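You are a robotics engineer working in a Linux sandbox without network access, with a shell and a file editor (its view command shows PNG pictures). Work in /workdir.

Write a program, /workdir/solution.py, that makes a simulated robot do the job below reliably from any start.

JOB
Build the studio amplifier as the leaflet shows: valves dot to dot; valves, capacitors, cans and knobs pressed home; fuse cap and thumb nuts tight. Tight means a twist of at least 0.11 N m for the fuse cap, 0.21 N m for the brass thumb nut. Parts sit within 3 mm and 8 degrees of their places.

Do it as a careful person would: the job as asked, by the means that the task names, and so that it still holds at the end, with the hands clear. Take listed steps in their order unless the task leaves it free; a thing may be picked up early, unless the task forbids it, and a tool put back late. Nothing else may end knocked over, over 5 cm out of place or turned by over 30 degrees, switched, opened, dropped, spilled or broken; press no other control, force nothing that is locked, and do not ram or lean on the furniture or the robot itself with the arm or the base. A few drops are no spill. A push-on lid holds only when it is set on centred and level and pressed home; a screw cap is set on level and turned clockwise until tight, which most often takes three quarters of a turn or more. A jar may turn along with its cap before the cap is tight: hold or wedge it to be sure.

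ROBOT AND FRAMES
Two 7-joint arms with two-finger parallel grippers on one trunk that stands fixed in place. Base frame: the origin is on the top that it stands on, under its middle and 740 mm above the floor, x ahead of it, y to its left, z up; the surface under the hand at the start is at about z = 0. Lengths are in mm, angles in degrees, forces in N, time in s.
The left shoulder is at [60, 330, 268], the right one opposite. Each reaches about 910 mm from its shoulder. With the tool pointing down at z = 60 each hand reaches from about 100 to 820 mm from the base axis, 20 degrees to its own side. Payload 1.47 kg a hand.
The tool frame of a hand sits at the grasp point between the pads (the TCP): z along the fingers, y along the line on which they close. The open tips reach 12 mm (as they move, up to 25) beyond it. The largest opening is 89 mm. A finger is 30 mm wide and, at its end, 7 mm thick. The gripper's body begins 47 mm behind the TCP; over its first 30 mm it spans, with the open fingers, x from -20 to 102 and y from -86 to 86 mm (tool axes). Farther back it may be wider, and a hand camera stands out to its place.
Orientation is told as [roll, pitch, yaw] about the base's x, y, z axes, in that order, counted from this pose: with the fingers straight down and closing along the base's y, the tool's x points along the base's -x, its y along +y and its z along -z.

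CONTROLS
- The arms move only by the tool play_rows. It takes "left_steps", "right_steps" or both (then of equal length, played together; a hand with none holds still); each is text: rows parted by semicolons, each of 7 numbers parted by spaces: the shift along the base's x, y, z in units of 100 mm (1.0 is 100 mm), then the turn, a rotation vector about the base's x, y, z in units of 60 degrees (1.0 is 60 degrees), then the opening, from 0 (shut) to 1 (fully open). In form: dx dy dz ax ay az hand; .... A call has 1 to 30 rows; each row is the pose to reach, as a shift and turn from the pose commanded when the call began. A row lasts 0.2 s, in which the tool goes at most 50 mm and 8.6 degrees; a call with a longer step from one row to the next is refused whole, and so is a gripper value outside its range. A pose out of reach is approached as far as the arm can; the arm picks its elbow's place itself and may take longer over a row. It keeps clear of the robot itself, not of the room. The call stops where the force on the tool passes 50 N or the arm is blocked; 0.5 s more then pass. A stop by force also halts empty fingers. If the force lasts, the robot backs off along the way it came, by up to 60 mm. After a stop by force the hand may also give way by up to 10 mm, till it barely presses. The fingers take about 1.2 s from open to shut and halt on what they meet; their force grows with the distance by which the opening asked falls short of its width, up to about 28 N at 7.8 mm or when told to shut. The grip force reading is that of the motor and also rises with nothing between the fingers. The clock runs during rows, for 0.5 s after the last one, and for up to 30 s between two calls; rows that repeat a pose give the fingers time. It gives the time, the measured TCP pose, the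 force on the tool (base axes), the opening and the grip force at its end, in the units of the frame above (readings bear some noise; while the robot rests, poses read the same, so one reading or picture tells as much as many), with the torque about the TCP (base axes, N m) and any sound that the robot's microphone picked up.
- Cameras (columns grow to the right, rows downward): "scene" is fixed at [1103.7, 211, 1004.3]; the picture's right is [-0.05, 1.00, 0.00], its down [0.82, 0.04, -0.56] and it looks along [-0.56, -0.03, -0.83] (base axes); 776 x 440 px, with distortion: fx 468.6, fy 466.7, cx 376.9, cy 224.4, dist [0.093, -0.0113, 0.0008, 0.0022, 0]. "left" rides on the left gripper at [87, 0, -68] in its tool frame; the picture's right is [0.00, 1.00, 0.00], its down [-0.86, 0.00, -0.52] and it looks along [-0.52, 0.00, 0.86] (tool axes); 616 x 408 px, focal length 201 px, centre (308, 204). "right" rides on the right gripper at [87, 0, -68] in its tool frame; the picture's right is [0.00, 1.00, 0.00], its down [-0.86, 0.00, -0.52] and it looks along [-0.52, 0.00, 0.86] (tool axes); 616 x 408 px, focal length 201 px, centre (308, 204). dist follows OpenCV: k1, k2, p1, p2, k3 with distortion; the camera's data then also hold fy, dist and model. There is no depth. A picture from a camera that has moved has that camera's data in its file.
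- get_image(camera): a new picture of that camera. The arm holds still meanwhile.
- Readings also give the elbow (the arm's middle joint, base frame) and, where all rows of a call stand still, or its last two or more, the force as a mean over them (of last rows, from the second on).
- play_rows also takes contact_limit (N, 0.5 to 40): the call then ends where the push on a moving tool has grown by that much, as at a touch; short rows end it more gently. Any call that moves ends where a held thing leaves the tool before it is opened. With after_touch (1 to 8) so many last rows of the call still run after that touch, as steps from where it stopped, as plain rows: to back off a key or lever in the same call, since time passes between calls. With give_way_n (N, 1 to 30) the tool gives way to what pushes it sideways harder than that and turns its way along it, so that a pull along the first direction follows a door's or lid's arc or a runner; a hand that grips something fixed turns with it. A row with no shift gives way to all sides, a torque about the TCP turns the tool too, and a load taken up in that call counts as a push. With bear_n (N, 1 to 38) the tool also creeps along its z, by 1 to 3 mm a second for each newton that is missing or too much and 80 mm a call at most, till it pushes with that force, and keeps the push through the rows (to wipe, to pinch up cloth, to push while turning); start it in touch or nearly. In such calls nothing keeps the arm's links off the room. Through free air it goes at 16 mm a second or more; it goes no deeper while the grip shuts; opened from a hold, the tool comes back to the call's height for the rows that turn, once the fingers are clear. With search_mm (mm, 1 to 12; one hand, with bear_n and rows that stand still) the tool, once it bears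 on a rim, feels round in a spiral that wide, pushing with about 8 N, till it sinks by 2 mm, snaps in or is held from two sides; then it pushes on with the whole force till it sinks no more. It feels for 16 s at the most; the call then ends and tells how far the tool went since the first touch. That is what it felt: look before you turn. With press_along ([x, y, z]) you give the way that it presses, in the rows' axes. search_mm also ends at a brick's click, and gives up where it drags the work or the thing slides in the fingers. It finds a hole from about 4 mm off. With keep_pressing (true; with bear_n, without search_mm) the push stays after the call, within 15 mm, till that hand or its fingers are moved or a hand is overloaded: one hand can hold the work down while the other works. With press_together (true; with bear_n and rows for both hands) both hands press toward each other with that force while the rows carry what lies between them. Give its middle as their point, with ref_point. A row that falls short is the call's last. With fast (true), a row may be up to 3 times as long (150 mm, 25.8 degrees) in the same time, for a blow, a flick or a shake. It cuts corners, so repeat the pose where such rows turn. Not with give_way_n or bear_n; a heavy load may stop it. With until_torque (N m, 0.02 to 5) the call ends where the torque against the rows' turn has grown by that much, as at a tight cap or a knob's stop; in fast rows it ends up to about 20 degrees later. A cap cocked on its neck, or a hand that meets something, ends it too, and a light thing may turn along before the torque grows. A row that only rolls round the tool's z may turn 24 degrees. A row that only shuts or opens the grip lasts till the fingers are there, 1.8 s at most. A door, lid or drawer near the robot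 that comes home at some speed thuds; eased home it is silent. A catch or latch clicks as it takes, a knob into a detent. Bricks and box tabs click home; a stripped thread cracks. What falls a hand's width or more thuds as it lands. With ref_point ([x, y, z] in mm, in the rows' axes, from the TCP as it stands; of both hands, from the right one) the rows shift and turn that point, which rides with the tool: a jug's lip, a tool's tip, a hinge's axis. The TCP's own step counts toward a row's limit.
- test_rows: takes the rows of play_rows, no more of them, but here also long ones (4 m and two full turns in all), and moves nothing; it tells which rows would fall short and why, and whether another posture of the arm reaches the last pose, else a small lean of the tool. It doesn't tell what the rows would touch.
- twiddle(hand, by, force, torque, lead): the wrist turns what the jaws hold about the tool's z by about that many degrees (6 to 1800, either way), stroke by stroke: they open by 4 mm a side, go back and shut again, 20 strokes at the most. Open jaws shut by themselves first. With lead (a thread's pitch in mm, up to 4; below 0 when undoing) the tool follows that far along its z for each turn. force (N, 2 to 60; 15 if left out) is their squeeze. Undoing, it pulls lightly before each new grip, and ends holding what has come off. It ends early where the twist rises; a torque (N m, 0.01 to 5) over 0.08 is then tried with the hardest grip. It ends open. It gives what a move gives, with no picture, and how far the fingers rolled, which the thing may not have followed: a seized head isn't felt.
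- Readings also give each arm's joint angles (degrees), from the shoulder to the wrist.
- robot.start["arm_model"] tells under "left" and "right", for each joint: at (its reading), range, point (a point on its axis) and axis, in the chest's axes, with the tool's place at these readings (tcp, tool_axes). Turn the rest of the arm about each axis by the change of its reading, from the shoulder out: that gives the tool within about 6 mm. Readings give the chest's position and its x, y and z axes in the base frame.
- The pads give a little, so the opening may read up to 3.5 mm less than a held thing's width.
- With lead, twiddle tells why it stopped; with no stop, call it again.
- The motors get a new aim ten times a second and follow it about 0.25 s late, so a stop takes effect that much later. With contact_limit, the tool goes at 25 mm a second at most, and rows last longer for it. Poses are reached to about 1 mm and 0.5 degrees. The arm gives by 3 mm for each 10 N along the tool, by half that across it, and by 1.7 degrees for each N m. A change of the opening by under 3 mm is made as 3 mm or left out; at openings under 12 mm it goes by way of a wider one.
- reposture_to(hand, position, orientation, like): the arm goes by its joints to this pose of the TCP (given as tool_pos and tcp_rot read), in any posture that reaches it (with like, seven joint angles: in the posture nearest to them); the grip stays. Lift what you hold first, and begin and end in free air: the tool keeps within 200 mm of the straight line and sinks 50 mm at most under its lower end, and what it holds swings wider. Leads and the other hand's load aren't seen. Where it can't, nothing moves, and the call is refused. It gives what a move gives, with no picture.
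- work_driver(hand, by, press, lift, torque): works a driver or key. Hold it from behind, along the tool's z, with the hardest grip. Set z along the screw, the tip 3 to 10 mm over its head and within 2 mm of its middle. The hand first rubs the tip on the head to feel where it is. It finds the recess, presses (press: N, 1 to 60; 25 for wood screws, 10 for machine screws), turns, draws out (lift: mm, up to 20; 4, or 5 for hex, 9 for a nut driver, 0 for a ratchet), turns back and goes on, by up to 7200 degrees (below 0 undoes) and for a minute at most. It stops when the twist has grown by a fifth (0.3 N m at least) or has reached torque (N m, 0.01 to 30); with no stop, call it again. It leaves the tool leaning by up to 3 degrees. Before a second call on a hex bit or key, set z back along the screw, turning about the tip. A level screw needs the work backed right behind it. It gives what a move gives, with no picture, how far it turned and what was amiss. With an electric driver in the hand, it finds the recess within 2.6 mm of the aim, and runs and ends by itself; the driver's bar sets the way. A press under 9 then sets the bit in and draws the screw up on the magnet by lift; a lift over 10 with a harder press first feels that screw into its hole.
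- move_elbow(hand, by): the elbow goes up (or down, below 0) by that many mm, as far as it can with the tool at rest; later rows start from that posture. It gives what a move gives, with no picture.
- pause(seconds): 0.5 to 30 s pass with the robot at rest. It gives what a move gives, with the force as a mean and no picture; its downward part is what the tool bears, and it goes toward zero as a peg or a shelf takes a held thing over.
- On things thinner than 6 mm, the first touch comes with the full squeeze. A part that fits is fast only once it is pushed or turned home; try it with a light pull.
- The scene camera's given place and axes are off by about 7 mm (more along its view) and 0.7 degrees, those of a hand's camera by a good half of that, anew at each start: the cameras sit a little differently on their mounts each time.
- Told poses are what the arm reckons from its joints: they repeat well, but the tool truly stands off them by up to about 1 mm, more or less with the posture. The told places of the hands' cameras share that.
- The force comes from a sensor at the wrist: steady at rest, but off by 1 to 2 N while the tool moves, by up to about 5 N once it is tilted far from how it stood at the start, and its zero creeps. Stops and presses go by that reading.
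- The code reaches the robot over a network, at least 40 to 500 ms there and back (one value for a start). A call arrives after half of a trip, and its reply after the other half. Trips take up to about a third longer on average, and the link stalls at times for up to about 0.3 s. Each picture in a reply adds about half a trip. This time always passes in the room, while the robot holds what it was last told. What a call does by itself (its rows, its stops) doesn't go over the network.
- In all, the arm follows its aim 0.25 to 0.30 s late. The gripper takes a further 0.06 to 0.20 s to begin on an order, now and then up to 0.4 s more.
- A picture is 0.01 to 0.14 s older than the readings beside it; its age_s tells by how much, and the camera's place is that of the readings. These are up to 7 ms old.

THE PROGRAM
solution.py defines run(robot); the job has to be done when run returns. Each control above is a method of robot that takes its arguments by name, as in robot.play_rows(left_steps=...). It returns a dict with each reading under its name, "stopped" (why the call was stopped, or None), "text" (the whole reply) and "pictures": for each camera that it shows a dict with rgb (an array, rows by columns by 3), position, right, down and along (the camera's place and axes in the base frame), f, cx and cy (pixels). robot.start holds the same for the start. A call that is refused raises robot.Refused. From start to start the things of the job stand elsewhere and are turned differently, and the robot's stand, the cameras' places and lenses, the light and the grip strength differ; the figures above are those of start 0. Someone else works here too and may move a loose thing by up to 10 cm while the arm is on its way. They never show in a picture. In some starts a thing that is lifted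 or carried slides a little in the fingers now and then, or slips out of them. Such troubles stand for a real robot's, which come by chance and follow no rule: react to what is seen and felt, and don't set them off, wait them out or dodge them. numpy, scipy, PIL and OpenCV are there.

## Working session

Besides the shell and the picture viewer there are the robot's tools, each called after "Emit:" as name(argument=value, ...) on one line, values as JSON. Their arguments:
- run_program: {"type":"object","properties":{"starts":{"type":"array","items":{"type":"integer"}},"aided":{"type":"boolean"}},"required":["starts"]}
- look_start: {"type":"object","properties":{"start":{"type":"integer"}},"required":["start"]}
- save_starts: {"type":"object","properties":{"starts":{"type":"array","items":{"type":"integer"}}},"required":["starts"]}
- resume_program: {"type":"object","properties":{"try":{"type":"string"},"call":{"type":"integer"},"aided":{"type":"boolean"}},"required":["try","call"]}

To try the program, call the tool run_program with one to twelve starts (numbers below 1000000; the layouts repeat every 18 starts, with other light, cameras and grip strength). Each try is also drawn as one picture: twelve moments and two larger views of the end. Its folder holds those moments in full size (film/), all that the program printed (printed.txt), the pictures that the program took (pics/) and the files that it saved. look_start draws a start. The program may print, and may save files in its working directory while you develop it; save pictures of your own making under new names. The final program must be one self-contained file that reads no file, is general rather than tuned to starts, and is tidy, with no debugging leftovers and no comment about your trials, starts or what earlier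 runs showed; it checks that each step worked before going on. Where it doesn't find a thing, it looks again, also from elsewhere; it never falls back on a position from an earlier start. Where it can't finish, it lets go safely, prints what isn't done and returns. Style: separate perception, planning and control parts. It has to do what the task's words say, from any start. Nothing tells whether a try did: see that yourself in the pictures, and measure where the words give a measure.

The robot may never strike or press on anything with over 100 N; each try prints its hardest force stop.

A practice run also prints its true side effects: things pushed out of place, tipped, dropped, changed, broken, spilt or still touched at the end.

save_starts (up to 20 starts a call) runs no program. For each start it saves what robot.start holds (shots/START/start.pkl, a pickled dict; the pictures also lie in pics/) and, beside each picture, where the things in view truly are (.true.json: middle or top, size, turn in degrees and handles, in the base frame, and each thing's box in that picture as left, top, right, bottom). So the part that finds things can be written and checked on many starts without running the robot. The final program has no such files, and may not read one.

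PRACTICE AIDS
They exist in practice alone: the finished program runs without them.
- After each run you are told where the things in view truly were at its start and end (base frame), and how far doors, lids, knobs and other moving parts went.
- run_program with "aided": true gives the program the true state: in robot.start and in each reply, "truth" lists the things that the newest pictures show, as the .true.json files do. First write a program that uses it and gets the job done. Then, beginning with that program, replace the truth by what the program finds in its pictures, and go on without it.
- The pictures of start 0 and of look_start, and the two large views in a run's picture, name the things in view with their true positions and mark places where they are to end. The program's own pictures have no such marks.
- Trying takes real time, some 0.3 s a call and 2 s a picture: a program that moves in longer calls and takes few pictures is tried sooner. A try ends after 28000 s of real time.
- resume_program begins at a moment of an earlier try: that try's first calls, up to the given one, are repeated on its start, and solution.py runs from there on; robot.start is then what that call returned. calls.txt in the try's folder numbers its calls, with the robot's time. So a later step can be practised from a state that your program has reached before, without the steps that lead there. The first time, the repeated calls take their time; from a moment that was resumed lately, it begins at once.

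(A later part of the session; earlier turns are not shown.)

```bash
cd /workdir; cat src/50_finding.py src/55_bench.py src/60_planning.py
```

```text
# ======================================================================================================================
# Perception: loose parts
# ======================================================================================================================

@dataclass(eq=False)
class Part:
    kind: Kind
    pose: np.ndarray
    score: float = 1.0
    examined: bool = False   # whether it has been looked at closely from all round
    failed: tuple = ()       # the grasps to which the hands found no way

    @property
    def axis(self):
        return self.pose[:3, 2]

    @property
    def middle(self):
        return place(self.pose, self.kind.height / 2 * Z)

    @property
    def upright(self):
        return angle_between(self.axis, Z) < 6

    @property
    def solids(self):
        return [solid.placed(self.pose) for solid in self.kind.solids]

    def overlaps(self, solids):
        """Whether it would have to lie inside these solids."""
        kind = self.kind
        radius = min(kind.radius, (kind.height - kind.sunk) / 2, 14)
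        core = np.linspace(kind.sunk + radius, kind.height - radius, 6)[:, None] * Z
        return clearance(solids, place(self.pose, core)).min() < radius - 5


class ColourVolume:
    """For every cell of a block of space, how far the views that see it agree on each colour."""
    CELL = 4.0

    def __init__(self, views, solids, centre, half_span):
        self.origin = np.array([centre[0] - half_span, centre[1] - half_span, 1.0])
        self.shape = np.array([2 * half_span // self.CELL, 2 * half_span // self.CELL, 40], int)
        cells = (self.origin + self.CELL * np.indices(self.shape).reshape(3, -1).T).astype(np.float32)
        votes, total = np.zeros((len(cells), len(COLOURS)), np.float32), np.full(len(cells), 0.6, np.float32)
        for view in views:
            pose = view.pose.astype(np.float32)
            local = (cells - pose[:3, 3]) @ pose[:3, :3]
            pixels = local[:, :2] * (view.focal / np.maximum(local[:, 2:], 1)) + view.centre.astype(np.float32)
            seen = np.flatnonzero(view.contains(pixels) & (local[:, 2] > 60))
            seen = seen[view.read(ndimage.minimum_filter(view.depths(solids, 4), 2), pixels[seen] / 4) > local[seen, 2] - 3]
            aslant = ramp(norm(cells[seen, :2] - pose[:2, 3]) / pose[2, 3], -0.1, 0.45)
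            weight = aslant * np.minimum(1.1, 1.4 * view.focal / local[seen, 2]) ** 2
            votes[seen] += view.read(view.colours, pixels[seen]) * weight[:, None]
            total[seen] += weight
        self.agreement = votes / (255 * total[:, None])

    def read(self, points, colour):
        cells = np.clip(np.rint((points - self.origin) / self.CELL).astype(int), 0, self.shape - 1)
        return self.agreement[np.ravel_multi_index(np.moveaxis(cells, -1, 0), self.shape), COLOURS.index(colour)]

    def likeness(self, kind, feet, axes):
        """How well a kind's colours show, for parts at these places."""
        shown = [self.read(feet + axes @ point, colour) for point, colour in kind.cues]
        around = [self.read(feet + axes @ point, kind.cues[0][1]) for point in kind.surround]
        return np.exp(np.log(np.array(shown) + 0.1).mean(axis=0)) - 0.1 - 0.4 * np.mean(around, axis=0)

    def guesses(self, kind, ways, count, ground):
        """The likeliest distinct poses of a kind that rests in one of these ways."""
        point, colour = kind.cues[0]
        plan = self.origin * (1, 1, 0) + self.CELL * np.indices([*self.shape[:2], 1]).reshape(3, -1).T
        level, found = ground(plan), []
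        for axes, height in ways:
            cues = plan + (level + height + (axes @ point)[2])[:, None] * Z
            feet = cues[(level + height >= 0) & (self.read(cues, colour) > 0.15)] - axes @ point
            scores = self.likeness(kind, feet, axes)
            best = np.argsort(-scores)[:3000 // len(ways) + 30]
            found += [Part(kind, pose_of(feet[i], axes), scores[i]) for i in best if scores[i] > 0.12]
        found.sort(key=lambda part: -part.score)
        ends = np.array([[part.pose[:3, 3], place(part.pose, kind.cues[-1][0])] for part in found])
        chosen, free = [], np.ones(len(found), bool)
        while free.any() and len(chosen) < count:
            best = int(np.argmax(free))
            chosen.append(found[best])
            free &= norm(ends - ends[best]).max(axis=1) > min(16, 1.5 * kind.radius)
        return chosen


def resting_ways(kind):
    """The axes and the height of the foot, in groups: a part stands (perhaps in a hole), lies or leans."""
    if kind is GUARD:
        return [[(turn(Z, yaw), 0) for yaw in range(0, 180, 4)]]
    groups = [[(np.eye(3), -sunk) for sunk in {0, kind.sunk}],
              [(turn(Z, yaw) @ turn(Y, 90), kind.radius) for yaw in range(0, 360, 10)]]
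    if kind.height > 75:
        groups.append([(turn(Z, yaw) @ turn(Y, tilt), height)
                       for yaw in range(0, 360, 12) for tilt in (22, 34, 48, 66) for height in (3, 10)])
    return groups


def plausibility(axis):
    """Parts mostly stand or lie, and seldom lean."""
    return 1.0 if axis[2] > 0.9999 else 0.9 if abs(axis[2]) < 0.15 else 0.8


def fit_part(part, views, solids, doubt):
    """The part where its outline fits the views best, scored by how much of that outline shows."""
    kind, pose = part.kind, part.pose
    if part.axis[2] > 0.9999:
        ways = freedom([doubt * X, doubt * Y], [doubt / 2 * Z] if kind is GUARD else [])
    elif abs(part.axis[2]) < 0.15:
        across = np.cross(Z, part.axis)
        ways = freedom([2 * doubt * part.axis, doubt * across, 0.7 * Z], [1.5 * doubt * Z, 1.5 * across],
                       part.middle - pose[:3, 3])
    else:
        ways = freedom(doubt * np.eye(3), 1.5 * doubt * pose[:3, :2].T, part.middle - pose[:3, 3])
    fit = fit_outline(kind.outline, pose, views, solids, ways, (8, 4, 3) if doubt > 2 else (5, 3))
    return Part(kind, fit.pose, fit.support * fit.count / (fit.count + 10))


def fit_held(part, tool, pivot, view, solids):
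    """A part in the fingers where it fits a view best, and whether it has slid between the pads or swung about them."""
    (x, y, z), pivot = tool[:3, :3].T, pivot - part.pose[:3, 3]
    fits = [fit_outline(part.kind.outline, part.pose, [view], solids,
                        freedom([slid * x, 0.4 * y, slid * z], [1.4 * slid * y, 0.4 * x, 0.4 * z], pivot), reaches)
            for slid, reaches in ((1, (5, 3)), (6, (14, 8, 4, 3)))]
    slid = fits[1].support > 1.2 * fits[0].support
    return Part(part.kind, fits[slid].pose, fits[slid].support), slid


def variants(part):
    """Poses that are easily mistaken for that of a lying or leaning part."""
    cue = place(part.pose, part.kind.cues[0][0])
    if abs(part.axis[2]) < 0.15:
        poses = [swung(part.pose, turn(Z, yaw), cue) for yaw in (0, 180)]
        poses = [shifted(pose, shift * part.axis) for pose in poses for shift in (-24, -6, 6, 24)]
    else:
        poses = [swung(part.pose, turn(axis, 10), cue) for axis in spokes(np.arange(0, 360, 60))]
    return [Part(part.kind, pose) for pose in poses]


def find_parts(wanted, views, solids, centre, half_span, ground):
    """The parts that show within a square of the bench, as many of each kind as are wanted at the most."""
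    volume = ColourVolume(views, solids, centre, half_span)

    def judge(guess):
        near = sorted(views, key=lambda view: norm(view.eye - guess.middle) + 1e4 * ~view.sees(guess.middle, solids))
        part = fit_part(guess, near[:5], solids, 3)
        if 0.97 < part.axis[2] < 0.9999:
            return Part(part.kind, part.pose, 0.0)
        likeness = volume.likeness(part.kind, part.pose[:3, 3], part.pose[:3, :3])
        part.score *= np.sqrt(max(likeness, 0)) * plausibility(part.axis) * (not part.overlaps(solids))
        return part

    candidates = []
    for kind in dict.fromkeys(wanted):
        for rank, ways in enumerate(resting_ways(kind)):
            count = (60 if kind is FUSE else 3 * wanted.count(kind) + 3) // (2 if rank else 1)
            parts = sorted(map(judge, volume.guesses(kind, ways, count, ground)), key=lambda part: -part.score)
            if rank and kind.height > 75:
                parts += [judge(guess) for part in parts[:2] if part.score > 0.08 for guess in variants(part)]
            candidates += parts
    found, wanted = [], list(wanted)
    for part in sorted(candidates, key=lambda part: -part.score):
        if part.kind in wanted and part.score > 0.1 and not part.overlaps([s for other in found for s in other.solids]):
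            wanted.remove(part.kind)
            found.append(part)
    return found


# ======================================================================================================================
# Perception: which way round a part is
# ======================================================================================================================

def mark_contrast(part, view, solids):
    """For each turn of the part about its axis, how plainly a view shows its mark there, and what that counts for."""
    mark = part.kind.mark

    def near_mark(eye):
        edges = part.kind.outline(eye)
        return edges.where((edges.points[:, 2] > mark.band[0]) & (edges.points[:, 2] < mark.band[1]))

    pose = fit_outline(near_mark, part.pose, [view], solids, freedom(1.5 * part.pose[:3, :2].T), (4, 3)).pose
    turns = Rotation.from_euler("z", np.arange(360)[:, None], degrees=True).as_matrix().transpose(0, 2, 1)
    light, dark = place(pose, mark.light @ turns), place(pose, mark.dark @ turns)
    sight = view.eye - light.mean(axis=1)
    squareness = np.sum(unit(sight) * (mark.normal @ turns @ pose[:3, :3].T), axis=1)
    weight = ramp(squareness, 0.12, 0.6) * np.minimum(1, 170 / norm(sight)) ** 2 * view.sees(light.mean(axis=1), solids)
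    return view.at(view.tones, light)[..., 0].mean(axis=1) - view.at(view.tones, dark)[..., 0].mean(axis=1), weight


def read_mark(part, views, solids, within=180):
    """By how much the part's frame has to turn about its axis to lie on its mark, or None if no mark shows."""
    contrasts, weights = zip(*(mark_contrast(part, view, solids) for view in views))
    plainness = np.sum(np.multiply(contrasts, weights), axis=0) / (np.sum(weights, axis=0) + 0.15)
    best = int(np.argmax(plainness * (np.abs(wrap(np.arange(360))) <= within)))
    if plainness[best] < part.kind.mark.least_contrast:
        return None
    hump = best + np.arange(-15, 16)
    return wrap(np.average(hump, weights=np.maximum(plainness[hump % 360] - 0.6 * plainness[best], 0)))

# ======================================================================================================================
# Perception: what is known of the bench
# ======================================================================================================================

class Bench:
    """The chassis, the trays and the parts where they were last seen."""

    def __init__(self):
        self.chassis = None
        self.trays = {}          # by their models
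        self.loose = []
        self.fitted = []         # in the chassis' frame

    @property
    def fixtures(self):
        return [self.chassis, *self.trays.values()] if self.chassis else []

    @property
    def assembly(self):
        return [Part(part.kind, self.chassis.pose @ part.pose) for part in self.fitted]

    def solids(self, without=None):
        things = [*self.fixtures, *self.assembly, *(part for part in self.loose if part is not without)]
        return [BENCH, *MAST, *COLUMNS, *(solid for thing in things for solid in thing.solids)]

    def obstacles(self, without=None):
        """The solids, and the room that the hands keep out of: all that is low till both trays have been surveyed,
        and then the strip behind the work where the leaflet leans."""
        if len(self.trays) < len(STOCK):
            return [*self.solids(), Solid.box((-200, -900, 0), (1200, 900, 195))]
        valves, small = self.trays[VALVE_TRAY], self.trays[SMALL_TRAY]
        along = small.pose[:3, 3] - valves.pose[:3, 3]
        frame = pose_of(valves.pose[:3, 3] + along / 2, turn(Z, bearing(along)))
        rear = unplace(frame, small.solids[0].skin(300))[:, 1].max()
        strip = Solid.box((-120, 0, -20), (norm(along) / 2 + 270, 60, 310))
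        return [*self.solids(without), strip.placed(frame @ pose_of((rear + 45) * Y, turn(X, -28)))]

    def ground(self, points):
        """The height of what parts would rest on at these points."""
        level = np.zeros(len(points))
        for fixture in self.fixtures:
            level[fixture.solids[0].distance(points * (1, 1, 0) + Z) < 0] = fixture.top
        return level

    @property
    def missing(self):
        kinds = [kind for kinds in STOCK.values() for kind in kinds]
        for part in [*self.loose, *self.fitted]:
            kinds.remove(part.kind)
        return kinds

    def tray_of(self, kind):
        return next(self.trays[model] for model, kinds in STOCK.items() if kind in kinds)

    def add(self, part):
        """Takes in a part that was found. Till its mark is read, it counts as packed square to its tray."""
        if not part.upright:
            level = unplace(part.pose, part.pose[:3, 3] + np.cross(Z, part.axis))
            part.pose = spun(part.pose, bearing(level) - 90)
        elif part.kind is not GUARD:
            part.pose = pose_of(part.pose[:3, 3], self.tray_of(part.kind).pose[:3, :3])
        self.loose.append(part)

# ======================================================================================================================
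# Planning: reach and paths
# ======================================================================================================================

def shoulder_gap(tools):
    """How far the hand's camera stays from the shoulders' uprights, beyond what the robot insists on."""
    cameras = tools[:, :2, :3] @ CAMERA_IN_TOOL + tools[:, :2, 3]
    return np.min([norm(cameras - shoulder[:2]) for shoulder in SHOULDERS.values()], axis=0) - 185


class Linkage:
    """An arm's joints, worked out for many postures at once."""

    def __init__(self, model, chest):
        self.zero, self.range = np.array(model["at"]), np.array(model["range"])
        self.points, self.axes = np.array(model["point"]) + chest, unit(model["axis"])
        self.tool = pose_of(np.array(model["tcp"]) + chest, Rotation.from_matrix(np.array(model["tool_axes"]).T).as_matrix())
        self.roll = np.sign(self.axes[6] @ self.tool[:3, 2])

    def forward(self, joints):
        """Tool poses, and a point on each joint's axis with its direction."""
        chain, points, axes = np.tile(np.eye(4), (len(joints), 1, 1)), [], []
        for point, axis, angles in zip(self.points, self.axes, (joints - self.zero).T):
            points.append(chain[:, :3, :3] @ point + chain[:, :3, 3])
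            axes.append(chain[:, :3, :3] @ axis)
            link = np.tile(np.eye(4), (len(joints), 1, 1))
            link[:, :3, :3] = Rotation.from_rotvec(np.radians(angles)[:, None] * axis).as_matrix()
            link[:, :3, 3] = point - link[:, :3, :3] @ point
            chain = chain @ link
        return chain @ self.tool, np.stack(points, axis=1), np.stack(axes, axis=1)

    def solve(self, joints, goals, rounds, elbow_up=False):
        """Postures near the given ones that reach the goals, and by how much (mm) they miss."""
        limits = self.range + (4, -4)
        limits[3] = (36, 177)                           # keeps the elbow from folding or stretching all the way
        for done in range(rounds + 1):
            tools, points, axes = self.forward(joints)
            twist = Rotation.from_matrix(goals[:, :3, :3] @ tools[:, :3, :3].transpose(0, 2, 1)).as_rotvec()
            error = np.hstack([(goals[:, :3, 3] - tools[:, :3, 3]) / 300, twist])
            if done == rounds or (not elbow_up and np.abs(error).max() < 1e-3):
                break
            slope = np.concatenate([np.cross(axes, tools[:, None, :3, 3] - points) / 300, axes], axis=2)
            if elbow_up:
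                slope[:, 2] = 0
            gram = slope.transpose(0, 2, 1) @ slope + 2e-3 * np.eye(6)
            step = (slope @ np.linalg.solve(gram, error[..., None]))[..., 0]
            joints = joints + np.degrees(step) / np.maximum(1, np.abs(step).max(axis=1) / 0.5)[:, None]
            if elbow_up:
                joints[:, 6] = wrap(joints[:, 6])
                limits[6] = (-180, 180)
            joints = np.clip(joints, *limits.T)
        return joints, 300 * norm(error)

    def posture_for(self, goals):
        """The posture with the elbow up for each goal, and whether it reaches the goal with room to spare."""
        goals = np.asarray(goals)
        wrist = goals[:, :3, 3] - 200 * goals[:, :3, 2] - self.points[0]
        joints = np.tile([0.0, -10, 0, 80, 0, 80, 0], (len(goals), 1))
        joints[:, 0] = bearing(wrist.T) * np.sign(self.axes[0, 2])
        local = self.forward(joints)[0][:, :3, :3].transpose(0, 2, 1) @ goals[:, :3, :3]
        joints[:, 6] = self.roll * np.degrees(np.arctan2(local[:, 1, 0] - local[:, 0, 1], local[:, 0, 0] + local[:, 1, 1]))
        joints, miss = self.solve(joints, goals, 14, elbow_up=True)
        easy = (np.abs(joints[:, 6]) < 165) & (np.abs(joints[:, 4]) < 150) & (joints[:, 5] > 15)
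        return joints, (miss < 1) & easy & (shoulder_gap(goals) > 0)

    def forearm_clearance(self, joints, solids):
        points = self.forward(joints)[1]
        along = np.linspace(0, 1, 7)[:, None]
        forearm = points[:, None, 3] * (1 - along) + points[:, None, 5] * along
        return clearance([solid for solid in solids if solid not in COLUMNS], forearm, 80).min(axis=1) - 55


@lru_cache(maxsize=None)
def hand_skin(opening):
    """Points on the fingers and on the rest of the hand, in the tool's frame."""
    fingers = finger_solids(opening)
    return (np.concatenate([solid.skin(7) for solid in fingers[:6]]),
            np.concatenate([solid.skin(11 if solid.half[2] < 30 else 18) for solid in fingers[6:] + HAND_SOLIDS]))


def hand_clearance(tools, opening, solids, load=()):
    """For each tool pose, the room round the hand and round what it holds (solids in the tool's frame)."""
    tools = np.asarray(tools)
    fingers, body = hand_skin(round(opening))
    points = np.concatenate([body, fingers, *(solid.skin(9) for solid in load)])
    room = clearance(solids, points @ tools[:, :3, :3].transpose(0, 2, 1) + tools[:, None, :3, 3], 30)
    room[:, :len(body)] -= 3
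    return room.min(axis=1)


def glide(start, goal, stride, swing, long_way=False, round_about=None):
    """Evenly spaced poses from after the start to the goal, turning about the vertical by the short or the long way,
    along a straight line or an arc round a point."""
    yaw = wrap(heading_of(goal) - heading_of(start))
    if long_way:
        yaw -= np.copysign(360, yaw)
    rest = rotation_vector(start[:3, :3].T @ turn(Z, -yaw) @ goal[:3, :3])
    centre = np.zeros(3) if round_about is None else round_about
    near, far = start[:3, 3] - centre, goal[:3, 3] - centre
    arc = 0 if round_about is None else bearing(far) - bearing(near)
    far = turn(Z, -arc) @ far
    length = np.hypot(norm(far - near), np.radians(arc) * max(norm(near[:2]), norm(far[:2])))
    count = max(1, int(np.ceil(max(length / stride, np.hypot(yaw, norm(rest)) / swing))))
    return [pose_of(centre + turn(Z, share * arc) @ (near + share * (far - near)),
                    turn(Z, share * yaw) @ start[:3, :3] @ Rotation.from_rotvec(share * rest, degrees=True).as_matrix())
            for share in np.arange(1, count + 1) / count]


def lifted(linkage, tool, height):
    """The pose raised to a height, and drawn toward the shoulder or pushed from it if it is out of reach there."""
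    top = shifted(tool, max(0, height - tool[2, 3]) * Z)
    inward = unit((linkage.points[0] - top[:3, 3]) * (1, 1, 0))
    options = [shifted(top, distance * inward) for distance in (0, 20, -30, 45, -60, 80, -100, 120)]
    return options[int(np.argmax(linkage.posture_for(options)[1]))]


def plan_path(linkage, joints, start, goal, opening, solids, load, lowest=0.0):
    """Legs of poses from start to goal that keep clear of the solids and that the arm can follow, or None."""
    def routes():
        if lowest <= min(start[2, 3], goal[2, 3]):
            yield [goal]
        for height in max(start[2, 3], goal[2, 3], lowest) + np.array([0, 50, 110, 190]):
            yield [lifted(linkage, start, height), lifted(linkage, goal, height), goal]

    needed = min(14, hand_clearance([start, goal], opening, solids, load).min() - 1.5)
    for corners in routes():
        for long_way in (False, True):
            legs = [glide(here, there, 22, 9, long_way and abs(wrap(heading_of(there) - heading_of(here))) > 1,
                          linkage.points[0])
                    for here, there in zip([start] + corners, corners) if not np.allclose(here, there)]
            poses = [pose for leg in legs for pose in leg]
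            if not poses:
                return []
            postures = follow(linkage, joints, poses)
            if postures is not None and shoulder_gap(np.array(poses)).min() > min(-15, shoulder_gap(start[None])[0] - 2):
                if (linkage.forearm_clearance(postures, solids).min() > 0
                        and hand_clearance(poses, opening, solids, load).min() >= needed):
                    return legs
                break
    return None


def follow(linkage, joints, poses):
    """The postures that the arm takes along these poses, or None if it falls short."""
    postures = [np.array([joints], float)]
    for pose in poses:
        posture, miss = linkage.solve(postures[-1], pose[None], 4)
        if miss[0] > 8:
            return None
        postures.append(posture)
    return np.concatenate(postures[1:])


def camera_on(target, distance, heading, elevation, lean=None):
    """The tool pose whose camera looks at the target along this heading, down by this elevation."""
    sight = turn(Z, heading) @ turn(Y, elevation) @ X
    axes = tool_axes(heading, 90 - elevation - CAMERA_TILT if lean is None else lean)
    return pose_of(target - distance * sight - axes @ CAMERA_IN_TOOL, axes)


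def first_free(linkage, tools, opening, solids, room=15, load=()):
    """The first of these tool poses that the arm can take with this much room, or None."""
    if len(tools):
        joints, reachable = linkage.posture_for(tools)
        for tool in np.array(tools)[reachable & (linkage.forearm_clearance(joints, solids) > 12)]:
            if hand_clearance([tool], opening, solids, load)[0] >= room:
                return tool
    return None


def fanned(angle, step, count):
    """An angle, followed by its neighbours on either side."""
    return angle + step * np.array(sorted(range(-count, count + 1), key=abs))


def overviews(centre, heading, distance):
    """Poses from which a hand's camera sees the surroundings of a point, the best first."""
    return [camera_on(centre, distance, angle, elevation, lean)
            for elevation, lean in ((66, 0), (75, 0), (70, -10), (66, 14), (84, -10)) for angle in fanned(heading, 15, 2)]


def close_ups(point, heading, solids):
    """Poses from which a hand's camera sees a point from nearby and aslant, the best first."""
    options = [(abs(angle - heading) / 15 + abs(elevation - 47) / 8 + (distance - 165) / 25 + aside / 25,
                camera_on(point, distance, angle, elevation, 90 - elevation - aside))
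               for angle, elevation, distance, aside in product(fanned(heading, 18, 4), (37, 47, 57, 68), (165, 205, 250), (8, 30))]
    tools = np.array([tool for _, tool in sorted(options, key=lambda option: option[0])])
    eyes = tools[:, :3, :3] @ CAMERA_IN_TOOL + tools[:, :3, 3]
    return tools[free_range(solids, point, eyes) > norm(eyes - point)]
```

```bash
cd /workdir; cat src/65_grasps.py src/70_control.py
```

```text
# ======================================================================================================================
# Planning: grasps and places
# ======================================================================================================================

SPINS = np.arange(0, 360, 10)
ANY_WAY, EITHER_WAY, ONE_WAY = tuple(SPINS), (0, 180), (0,)
STANDOFF = 85.0


@dataclass
class Handling:
    """How a kind of part is held and put in. Clear, strands, seat and home are heights of its foot over the bench."""
    hold: float              # the height on the part at which the pads take it
    inset: float             # how far the fingertips reach past that point
    lean: int                # how far the tool may lean while it puts the part in
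    turns: tuple             # the ways round in which it fits
    clear: float             # nothing of its socket is higher than this
    strands: float           # where it stops if it misses the socket
    seat: float              # how far the hand takes it down
    home: float              # where it ends
    snaps: bool = False      # whether it has to be pressed home
    torque: float = 0.0      # the twist (N m) to which it is screwed down
    thread: int = 0          # about how far it turns on its way from seat to home


HANDLING = {KNOB: Handling(12, 8, 30, ONE_WAY, 66, 66, 53, 53, snaps=True),
            FUSE: Handling(32, 7, 30, ANY_WAY, 77, 77, 57, 52),
            CAP: Handling(17, 9, 30, ANY_WAY, 90, 77, 73, 68, torque=0.2, thread=1080),
            CAPACITOR: Handling(68, 16, 0, EITHER_WAY, 50, 50, 37, 37, snaps=True),
            DRIVER: Handling(57, 16, 0, ONE_WAY, 59, 50, 36, 36, snaps=True),
            CAN: Handling(56, 16, 20, EITHER_WAY, 116, 59, 50, 50, snaps=True),
            OUTPUT: Handling(79, 19, 0, ONE_WAY, 50, 50, 36, 36, snaps=True),
            RECTIFIER: Handling(75, 17, 0, ONE_WAY, 50, 50, 36, 36, snaps=True),
            GUARD: Handling(13, 7.5, 20, EITHER_WAY, 170, 164, 153, 150),
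            NUT: Handling(11, 6, 20, ANY_WAY, 183, 183, 177.5, 171, torque=0.32, thread=2100)}


@dataclass
class Place:
    """Where a part is to be put, in the frame of a fixture, with heights of its foot as in Handling."""
    fixture: Fixture
    at: tuple
    turns: tuple
    clear: float
    strands: float
    seat: float
    axes: np.ndarray = field(default_factory=lambda: np.eye(3))

    def pose(self, height, angle=0):
        return self.fixture.pose @ pose_of((*self.at, height), turn(Z, angle) @ self.axes)

    def takes(self, height):
        """Whether a part whose foot is at this height has found its way in."""
        return self.seat == self.strands or height < max(self.seat + 2.5, (self.seat + self.strands) / 2)


def socket_for(kind, at, bench):
    handling = HANDLING[kind]
    return Place(bench.chassis, at, handling.turns, handling.clear, handling.strands, handling.seat)


@dataclass
class Grasp:
    side: str
    grip: np.ndarray         # the tool's pose in the part's frame
    opening: float
    place: Place
    cost: float


def grip_on(kind, spin, pitch=0, retreat=0.0, lower=0.0):
    if kind is KNOB:
        spin = (spin // 45 + 0.5) * 45                               # the pads lie on two of its eight flats
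    handling, axes = HANDLING[kind], tool_axes(spin, pitch)
    return pose_of((handling.hold - lower) * Z - (fingertip(kind.width) - handling.inset + retreat) * axes[:, 2], axes)


def backed(tools, distance):
    """Tool poses moved as nearly upward as they can go without the pads touching what lies between them."""
    tools = np.array(tools)
    closing = tools[..., :3, 1]
    tools[..., :3, 3] += distance * unit(Z - closing[..., 2:] * closing)
    return tools


def tightness(linkage, tools, width, slack, solids):
    """How tight it is to come down to each tool pose and move the fingers there; infinite where it can't be done."""
    joints, fine = linkage.posture_for(np.concatenate([tools, backed(tools, STANDOFF)]))
    fine = fine.reshape(2, -1).all(axis=0) & (linkage.forearm_clearance(joints[:len(tools)], solids) > 5)
    room = np.full(len(tools), 10.0)
    for opening, rise in [(width, 0), *product([width + slack], (0, 9, 35, 65))]:
        if fine.any():
            found = hand_clearance(backed(tools[fine], rise), opening, solids)
            room[fine] = np.minimum(room[fine], found if rise else 10)
            fine[fine] = found >= (2.5 if rise else 1.2)
    return np.where(fine, (10 - room) ** 2 / 6, np.inf)


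def turning(starts, ends):
    """A small cost for each turn of the hand from one pose to another."""
    return abs(wrap(bearing(ends[..., :3, 1].T) - bearing(starts[..., :3, 1].T))).T / 120


def picking_costs(part, linkage, solids, pitch, lower, slack):
    """Grips from all sides of a part, as deep as the ground allows, and how hard it is to take it by each."""
    kind, slant = part.kind, np.radians(pitch)
    cost = np.zeros(len(SPINS))
    if kind is GUARD:
        cost[SPINS % 180 != 0] = np.inf
    elif kind.marked_on("side") and part.upright:
        cost = 6 * ramp(abs(wrap(SPINS - 90)), 20, 70) ** 2          # keeps the dot in the camera's sight
    picks = part.pose @ np.array([grip_on(kind, spin, pitch) for spin in SPINS])
    roll = abs(picks[:, 2, 1])
    cost += np.where((picks[:, 2, 2] < -0.3) & (roll < 0.52), 30 * roll, np.inf)
    usable = np.isfinite(cost)
    for retreat in np.arange(0, HANDLING[kind].inset + 7.5 * abs(np.sin(slant)) - 3.5 * abs(np.cos(slant)), 2.0):
        grips = np.array([grip_on(kind, spin, pitch, retreat, lower) for spin in SPINS])
        total = cost + retreat / 8
        if usable.any():
            total[usable] += tightness(linkage, part.pose @ grips[usable], kind.width, slack, solids)
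        if np.isfinite(total).any() or not usable.any():
            break
    return grips, total


def plan_grasp(part, places, pitches, linkages, solids, lowerings=(0,)):
    """The easiest grasp by which the part can be taken and put in one of the places, or None.
    The linkages are given by side, the preferred arm first."""
    ideal, best = 0 if part.axis[2] > 0.5 else 50, None
    choices = [(8 * rank + abs(abs(pitch) - ideal) / 3 + lower / 6 + (14 - slack) / 2, side, pitch, lower, slack)
               for (rank, side), pitch, lower, slack in product(enumerate(linkages), pitches, lowerings, (14, 7))]
    for prior, side, pitch, lower, slack in sorted(choices):
        if not places or best and prior >= best.cost:
            break
        grips, cost = picking_costs(part, linkages[side], solids, pitch, lower, slack)
        for failed in part.failed:
            cost += [30 * (side == failed.side and pose_gap(grip, failed.grip) < 60) for grip in grips]
        for spot in places:
            if prior + cost.min() + 1 >= (best.cost if best else np.inf):
                break
            seats = spot.pose(spot.seat) @ grips
            ends = (np.arange(len(SPINS))[:, None] + np.array(spot.turns) // 10) % len(SPINS)
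            seat_cost = tightness(linkages[side], seats, part.kind.width, 9, solids)[ends]
            total = prior + cost + (seat_cost + turning((part.pose @ grips)[:, None], seats[ends])).min(axis=1)
            if total.min() < (best.cost if best else np.inf):
                best = Grasp(side, grips[total.argmin()], part.kind.width + slack, spot, total.min())
    return best


def room_beside(kind, pose, solids):
    """How much room there would be beside a part that rests at this pose."""
    points = np.concatenate([solid.placed(pose).skin(14) for solid in kind.solids])
    above = [solid for solid in solids if solid.skin(400)[:, 2].max() > points[:, 2].min() + 3]
    return clearance(above, points, 80).min()


def standing_places(part, bench, shoulder):
    """Free places on its tray where a part can be stood upright: holes for a capacitor's two pins, else flat spots."""
    kind, tray, solids = part.kind, bench.tray_of(part.kind), bench.solids(without=part)
    flats = [at for at in product([0] if kind is GUARD else range(-72, 73, 36), range(-108, 109, 36))
             if all(norm(np.subtract(at, hole)) > 24 for hole in tray.holes)]
    spots, seat = (tray.holes, TRAY_TOP - kind.sunk) if kind is CAPACITOR else (flats, TRAY_TOP)
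    places = [Place(tray, at, EITHER_WAY if kind is GUARD else ANY_WAY, TRAY_TOP, TRAY_TOP, seat) for at in spots]

    def awkwardness(spot):
        crowding = max(0, 60 - room_beside(kind, spot.pose(TRAY_TOP), solids))
        return np.inf if crowding > 46 else 4 * crowding + abs(norm(spot.pose(0)[:2, 3] - shoulder[:2]) - 450)

    costs = [awkwardness(spot) for spot in places]
    return [places[i] for i in np.argsort(costs)[:7] if np.isfinite(costs[i])]


def lying_places(part, bench, linkage):
    """Clear places on or between the fixtures where a part can be laid down so that it is easy to stand up."""
    kind, tray, solids = part.kind, bench.trays[VALVE_TRAY], bench.obstacles(without=part)
    corners = np.concatenate([fixture.solids[0].skin(400) for fixture in bench.fixtures])
    hull = cv2.convexHull(unplace(tray.pose, corners)[:, :2].astype(np.float32))
    places = []
    for x, y, yaw in product(range(-90, 800, 20), range(-200, 200, 20), range(0, 360, 90)):
        ends = np.array([x, y, 0]) + np.outer(np.linspace(0.2, 0.8, 3) * kind.height, spokes(yaw))
        if min(cv2.pointPolygonTest(hull, tuple(end[:2]), True) for end in ends) > 5:
            levels = bench.ground(place(tray.pose, ends))
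            if levels.min() == levels.max() < PLATE:
                places.append(Place(tray, (x, y), ONE_WAY, *[levels[0] + kind.radius] * 3, turn(Z, yaw) @ turn(Y, 90)))
    places.sort(key=lambda spot: norm(spot.pose(0)[:3, 3] - part.middle))
    places = [spot for spot in places[:800] if room_beside(kind, spot.pose(spot.seat), solids) > 18]
    grip = grip_on(kind, 0, 50, HANDLING[kind].inset + 16 - kind.radius)
    cost = tightness(linkage, np.array([spot.pose(spot.seat) @ grip for spot in places]).reshape(-1, 4, 4), kind.width, 14, solids)
    return [places[i] for i in np.argsort(cost, kind="stable")[:6] if np.isfinite(cost[i])]


def plan_move(part, socket, bench, linkages):
    """The grasp that takes a part to its socket, or else to a place from which that is easier; None if there is none."""
    solids, side, lean = bench.obstacles(without=part), next(iter(linkages)), HANDLING[part.kind].lean
    return (part.upright and plan_grasp(part, [socket], range(-lean, lean + 1, 10), linkages, solids)
            or plan_grasp(part, standing_places(part, bench, SHOULDERS[side]), range(-70, 71, 10), linkages, solids)
            or plan_grasp(part, lying_places(part, bench, linkages[side]), range(-135, 136, 15), linkages, solids,
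                          np.arange(0, max(1, HANDLING[part.kind].hold - 28), 13)))


def plan_turn(linkage, tool, load, spot, solids):
    """Which way round to put a held part in a place, or None if no way leaves room for the hand."""
    seats = np.array([spot.pose(spot.seat + 2, angle) @ inverse(load.pose) for angle in spot.turns])
    cost = tightness(linkage, seats, load.kind.width, 7, solids) + turning(tool, seats)
    return spot.turns[int(cost.argmin())] if np.isfinite(cost.min()) else None


def turning_room(linkage, joints, tool, centre, way, opening, solids):
    """How far a hand can turn about the vertical through a point: anticlockwise for way 1, clockwise for -1."""
    angles = way * np.arange(10, 301, 10)
    tools = np.array([swung(tool, turn(Z, angle), centre) for angle in angles])
    rolled = -linkage.roll * way * joints[6] + abs(angles)
    free = linkage.posture_for(tools)[1] & (rolled < 155) & (hand_clearance(backed(tools, 4), opening, solids) > 4)
    return 10 * int(np.argmin(np.append(free, False)))


def nearest_side(point):
    return min(SHOULDERS, key=lambda side: norm(SHOULDERS[side] - point))


def rest_pose(side):
    outward = np.sign(SHOULDERS[side][1])
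    return pose_of((470, outward * 620, 420), tool_axes(-outward * 30))


def showing_poses(side):
    """Poses high over the bench in which a hand points what it holds toward the other arm's side."""
    toward = -90 * np.sign(SHOULDERS[side][1])
    return [pose_of((x, -toward * 0.7, 450), tool_axes(toward * share, 55)) for x, share in product((470, 540, 400), (1, 0.8))]


def facing_poses(part):
    """Poses from which a hand's camera sees the foot of a part that the other hand shows."""
    return [camera_on(place(part.pose, 8 * Z), distance, angle, elevation, 90 - elevation - 12)
            for distance, elevation, angle in product((135, 160), (0, 10), fanned(bearing(part.axis), 12, 1))]

# ======================================================================================================================
# Control: the hands
# ======================================================================================================================

TRAVEL_HEIGHT, RESTING_HEIGHT = 230.0, 400.0
SIDE_GIVE = 0.2              # mm by which a hand is steered for each newton that pushes it sideways
SPLAY = 0.19                 # mm by which a hand moves away from its shoulder for each newton that it bears


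class Setback(Exception):
    """A step did not go as planned; looking again and retrying may mend it."""


class Impasse(Setback):
    """A step did not go as planned, and retrying would only do harm."""


class Hand:
    """One arm with its gripper and camera. Rows are reckoned from the pose that was last measured."""

    def __init__(self, robot, side):
        self.robot, self.side = robot, side
        self.linkage = Linkage(robot.start["arm_model"][side], np.array(robot.start["chest position"]))
        self.mount = Mount()
        self.reading = robot.start
        self.order = min(1.0, self.opening / FULL_OPENING)
        self.load = None         # the part in the fingers, in the tool's frame
        self.taken = None        # the load as it was taken, or as it came to rest after it slid
        self.snapped = False     # whether the load has been heard to snap home

    def value(self, name):
        return np.array(self.reading[f"{self.side}_{name}"], float)

    @property
    def pose(self):
        axes = Rotation.from_euler("xyz", self.value("tcp_rot"), degrees=True).as_matrix() @ FINGERS_DOWN
        return pose_of(self.value("tool_pos"), axes)

    @property
    def joints(self):
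        return self.value("joint angles")

    @property
    def opening(self):
        return float(self.value("width"))

    @property
    def held(self):
        return replace(self.load, pose=self.pose @ self.load.pose)

    @property
    def foot_height(self):
        return self.held.pose[2, 3]

    @property
    def cargo(self):
        return self.load.solids if self.load else []

    @property
    def solids(self):
        """The room that the arm takes up."""
        points = self.linkage.forward(self.joints[None])[1][0]
        links = [Solid.rod(points[1], points[3], 60), Solid.rod(points[3], points[5], 55)]
        return links + [solid.placed(self.pose) for solid in HAND_SOLIDS + finger_solids(self.opening) + self.cargo]

    @property
    def resting(self):
        return self.off(rest_pose(self.side)) < 20

    def holds(self, kind):
        return 0.6 * kind.width < self.opening < kind.width + 3.5

    def off(self, goal):
        return pose_gap(self.pose, goal)

    def call(self, control, **arguments):
        try:
            reply = getattr(self.robot, control)(**arguments)
        except self.robot.Refused as refusal:
            raise Setback(f"the robot refused a move: {refusal}") from None
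        self.reading = {**self.reading, **reply}
        return reply

    def play(self, poses, opening=None, **options):
        """Plays the poses as rows, in as many calls as it takes; returns the last reply."""
        if opening is not None:
            self.order = float(np.clip(opening / FULL_OPENING, 0, 1))
        origin, poses = self.pose, list(poses)
        while True:
            rows = []
            for pose in poses[:30]:
                twist = rotation_vector(pose[:3, :3] @ origin[:3, :3].T)
                if norm(twist) > 152:
                    break
                rows.append([*(pose[:3, 3] - origin[:3, 3]) / 100, *twist / 60, self.order])
            text = ";".join(" ".join(f"{number:.5f}" for number in row) for row in rows)
            reply = self.call("play_rows", **{f"{self.side}_steps": text}, **options)
            self.snapped |= "heard: snap" in reply["text"]
            if self.load and "left the tool" in reply["text"]:
                self.grip(0)
            if self.load and not self.holds(self.load.kind):
                raise Setback(f"the {self.load.kind.name} slipped out of the fingers")
            origin, poses = poses[len(rows) - 1], poses[len(rows):]
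            if reply["stopped"] or not poses:
                return reply

    def line(self, goal, stride=30):
        if self.play(glide(self.pose, goal, stride, 8))["stopped"]:
            raise Setback("the hand was stopped on its way")

    def settle(self, goal, within=0.3):
        for _ in range(2):
            if self.off(goal) > within:
                self.line(goal)

    def touch(self, goal, force, stride=3):
        """Moves toward a pose till something pushes back with this force; tells whether something did."""
        return bool(self.play(glide(self.pose, goal, stride, 8), contact_limit=force)["stopped"])

    def search(self, force, reach):
        """Bears down and feels round for a way in; tells whether there was one."""
        return bool(self.play([self.pose] * 3, bear_n=force, press_along=[0, 0, -1], search_mm=reach)["stopped"])

    def nestle(self, force):
        """Bears down, giving way to whatever guides the load."""
        self.play([self.pose] * 8, bear_n=force, press_along=[0, 0, -1], give_way_n=2)

    def push(self, force, axes):
        """Bears straight down with this force, steering so that the arm's own give puts no side load on the work."""
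        felt, outward = self.value("contact_force"), unit((self.pose[:3, 3] - SHOULDERS[self.side]) * (1, 1, 0))
        aside = SIDE_GIVE * felt * (1, 1, 0) - SPLAY * (force - felt[2]) * outward
        self.play([pose_of(self.pose[:3, 3] + aside, axes)] * 4, bear_n=force, press_along=[0, 0, -1])

    def roll(self, centre, angle, step=20, **options):
        """Turns about the vertical through a point; tells whether something stopped it."""
        tool = self.pose
        if angle_between(tool[:3, 2], -Z) > 1.5 or norm((tool[:3, 3] - centre)[:2]) > 4:
            step = min(step, 8)
        angles = np.linspace(0, angle, int(np.ceil(abs(angle) / step)) + 1)[1:]
        return len(angles) > 0 and bool(self.play([swung(tool, turn(Z, a), centre) for a in angles], **options)["stopped"])

    def withdraw(self, distance=STANDOFF):
        self.line(backed(self.pose, distance), 20)

    def grip(self, opening):
        self.play([self.pose], opening)

    def take(self, load):
        """Shuts the fingers on a part, given in the tool's frame; tells whether they have it."""
        self.grip(0)
        if self.holds(load.kind):
            self.load, self.taken, self.snapped = load, load.pose, False
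        return self.load is not None

    def release(self, slack=9):
        self.load = None
        self.grip(self.opening + slack)

    def sweep(self, legs, opening=None):
        """Runs quickly through the legs of a planned path, resting at its corners."""
        rows = [pose for leg in legs for pose in [*leg[1:-1:2], leg[-1], leg[-1]]]
        if rows and self.play(rows, opening, fast=True)["stopped"]:
            raise Setback("the hand was stopped on its way")

    def reposture(self, goal):
        """Goes to a pose in free air in the posture with the elbow up; tells whether the arm found a way."""
        orientation = Rotation.from_matrix(goal[:3, :3] @ FINGERS_DOWN).as_euler("xyz", degrees=True)
        try:
            self.call("reposture_to", hand=self.side, position=goal[:3, 3].tolist(), orientation=orientation.tolist(),
                      like=self.linkage.posture_for([goal])[0][0].tolist())
        except Setback:
            return False
        return True

    def path_to(self, goal, solids, opening=None, lowest=0.0):
        width = max(self.opening, opening or 0)
        return plan_path(self.linkage, self.joints, self.pose, goal, width, solids, self.cargo, lowest)

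    def unwind(self, goal, solids):
        """Goes up, and by its joints to a pose high over a goal."""
        top, high = (lifted(self.linkage, pose, RESTING_HEIGHT) for pose in (self.pose, goal))
        legs = self.path_to(top, solids)
        if legs is None:
            self.touch(top, 8, stride=5)
        else:
            self.sweep(legs)
        if self.pose[2, 3] > RESTING_HEIGHT - 80 and not self.reposture(high) and self.reposture(rest_pose(self.side)):
            self.reposture(high)

    def travel(self, goal, solids, opening, lowest):
        """Goes round or over the solids to a pose in free air, changing the arm's posture on the way if need be."""
        for again in (False, True):
            legs = self.path_to(goal, solids, opening, lowest)
            if again or legs is None or abs(self.joints[2]) > 35:
                self.unwind(goal, solids)
                legs = self.path_to(goal, solids, opening, lowest)
            if legs is None:
                raise Setback("there is no clear way for the hand")
            self.sweep(legs, opening)
            if self.off(goal) < 8 and (again or abs(self.joints[2]) < 65):
                return
        raise Setback("the arm falls short")

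    def view(self, picture=None):
        picture = picture or self.call("get_image", camera=self.side)["pictures"][self.side]
        blind = [solid.placed(self.pose) for solid in finger_solids(self.opening) + HAND_SOLIDS[:2]]
        return View(picture, self.mount, blind)


class Arms:
    """The two hands, kept clear of the things on the bench and of each other."""

    def __init__(self, robot, bench):
        self.hands, self.bench = {side: Hand(robot, side) for side in SHOULDERS}, bench

    def other(self, hand):
        return next(other for other in self.hands.values() if other is not hand)

    def obstacles(self, hand):
        return self.bench.obstacles() + self.other(hand).solids

    def use(self, side):
        """A hand, once the other one is out of its way."""
        self.park(self.other(self.hands[side]))
        return self.hands[side]

    def park(self, hand):
        if not hand.resting:
            hand.travel(rest_pose(hand.side), self.obstacles(hand), None, RESTING_HEIGHT)

    def go(self, hand, goal, opening=None):
        """Takes a hand to a pose: straight there if that is nearly above or below it, else high over the bench."""
        hop = pose_gap(shifted(hand.pose, (goal[2, 3] - hand.pose[2, 3]) * Z), goal) < 25
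        hand.travel(goal, self.obstacles(hand), opening, RESTING_HEIGHT if hand.resting else 0 if hop else TRAVEL_HEIGHT)

    def look(self, hand, tools, floor=0.0):
        """A view from the first of these poses that the hand can get to above this floor, or None."""
        solids = [*self.obstacles(hand), Solid.box((-200, -900, -50), (1200, 900, floor))]
        opening = hand.opening if hand.load else FULL_OPENING
        tool = first_free(hand.linkage, tools, opening, solids, load=hand.cargo)
        if tool is None:
            return None
        try:
            self.go(hand, tool, None if hand.load else opening)
        except Setback:
            if hand.load:
                raise
            return None
        return hand.view()
```

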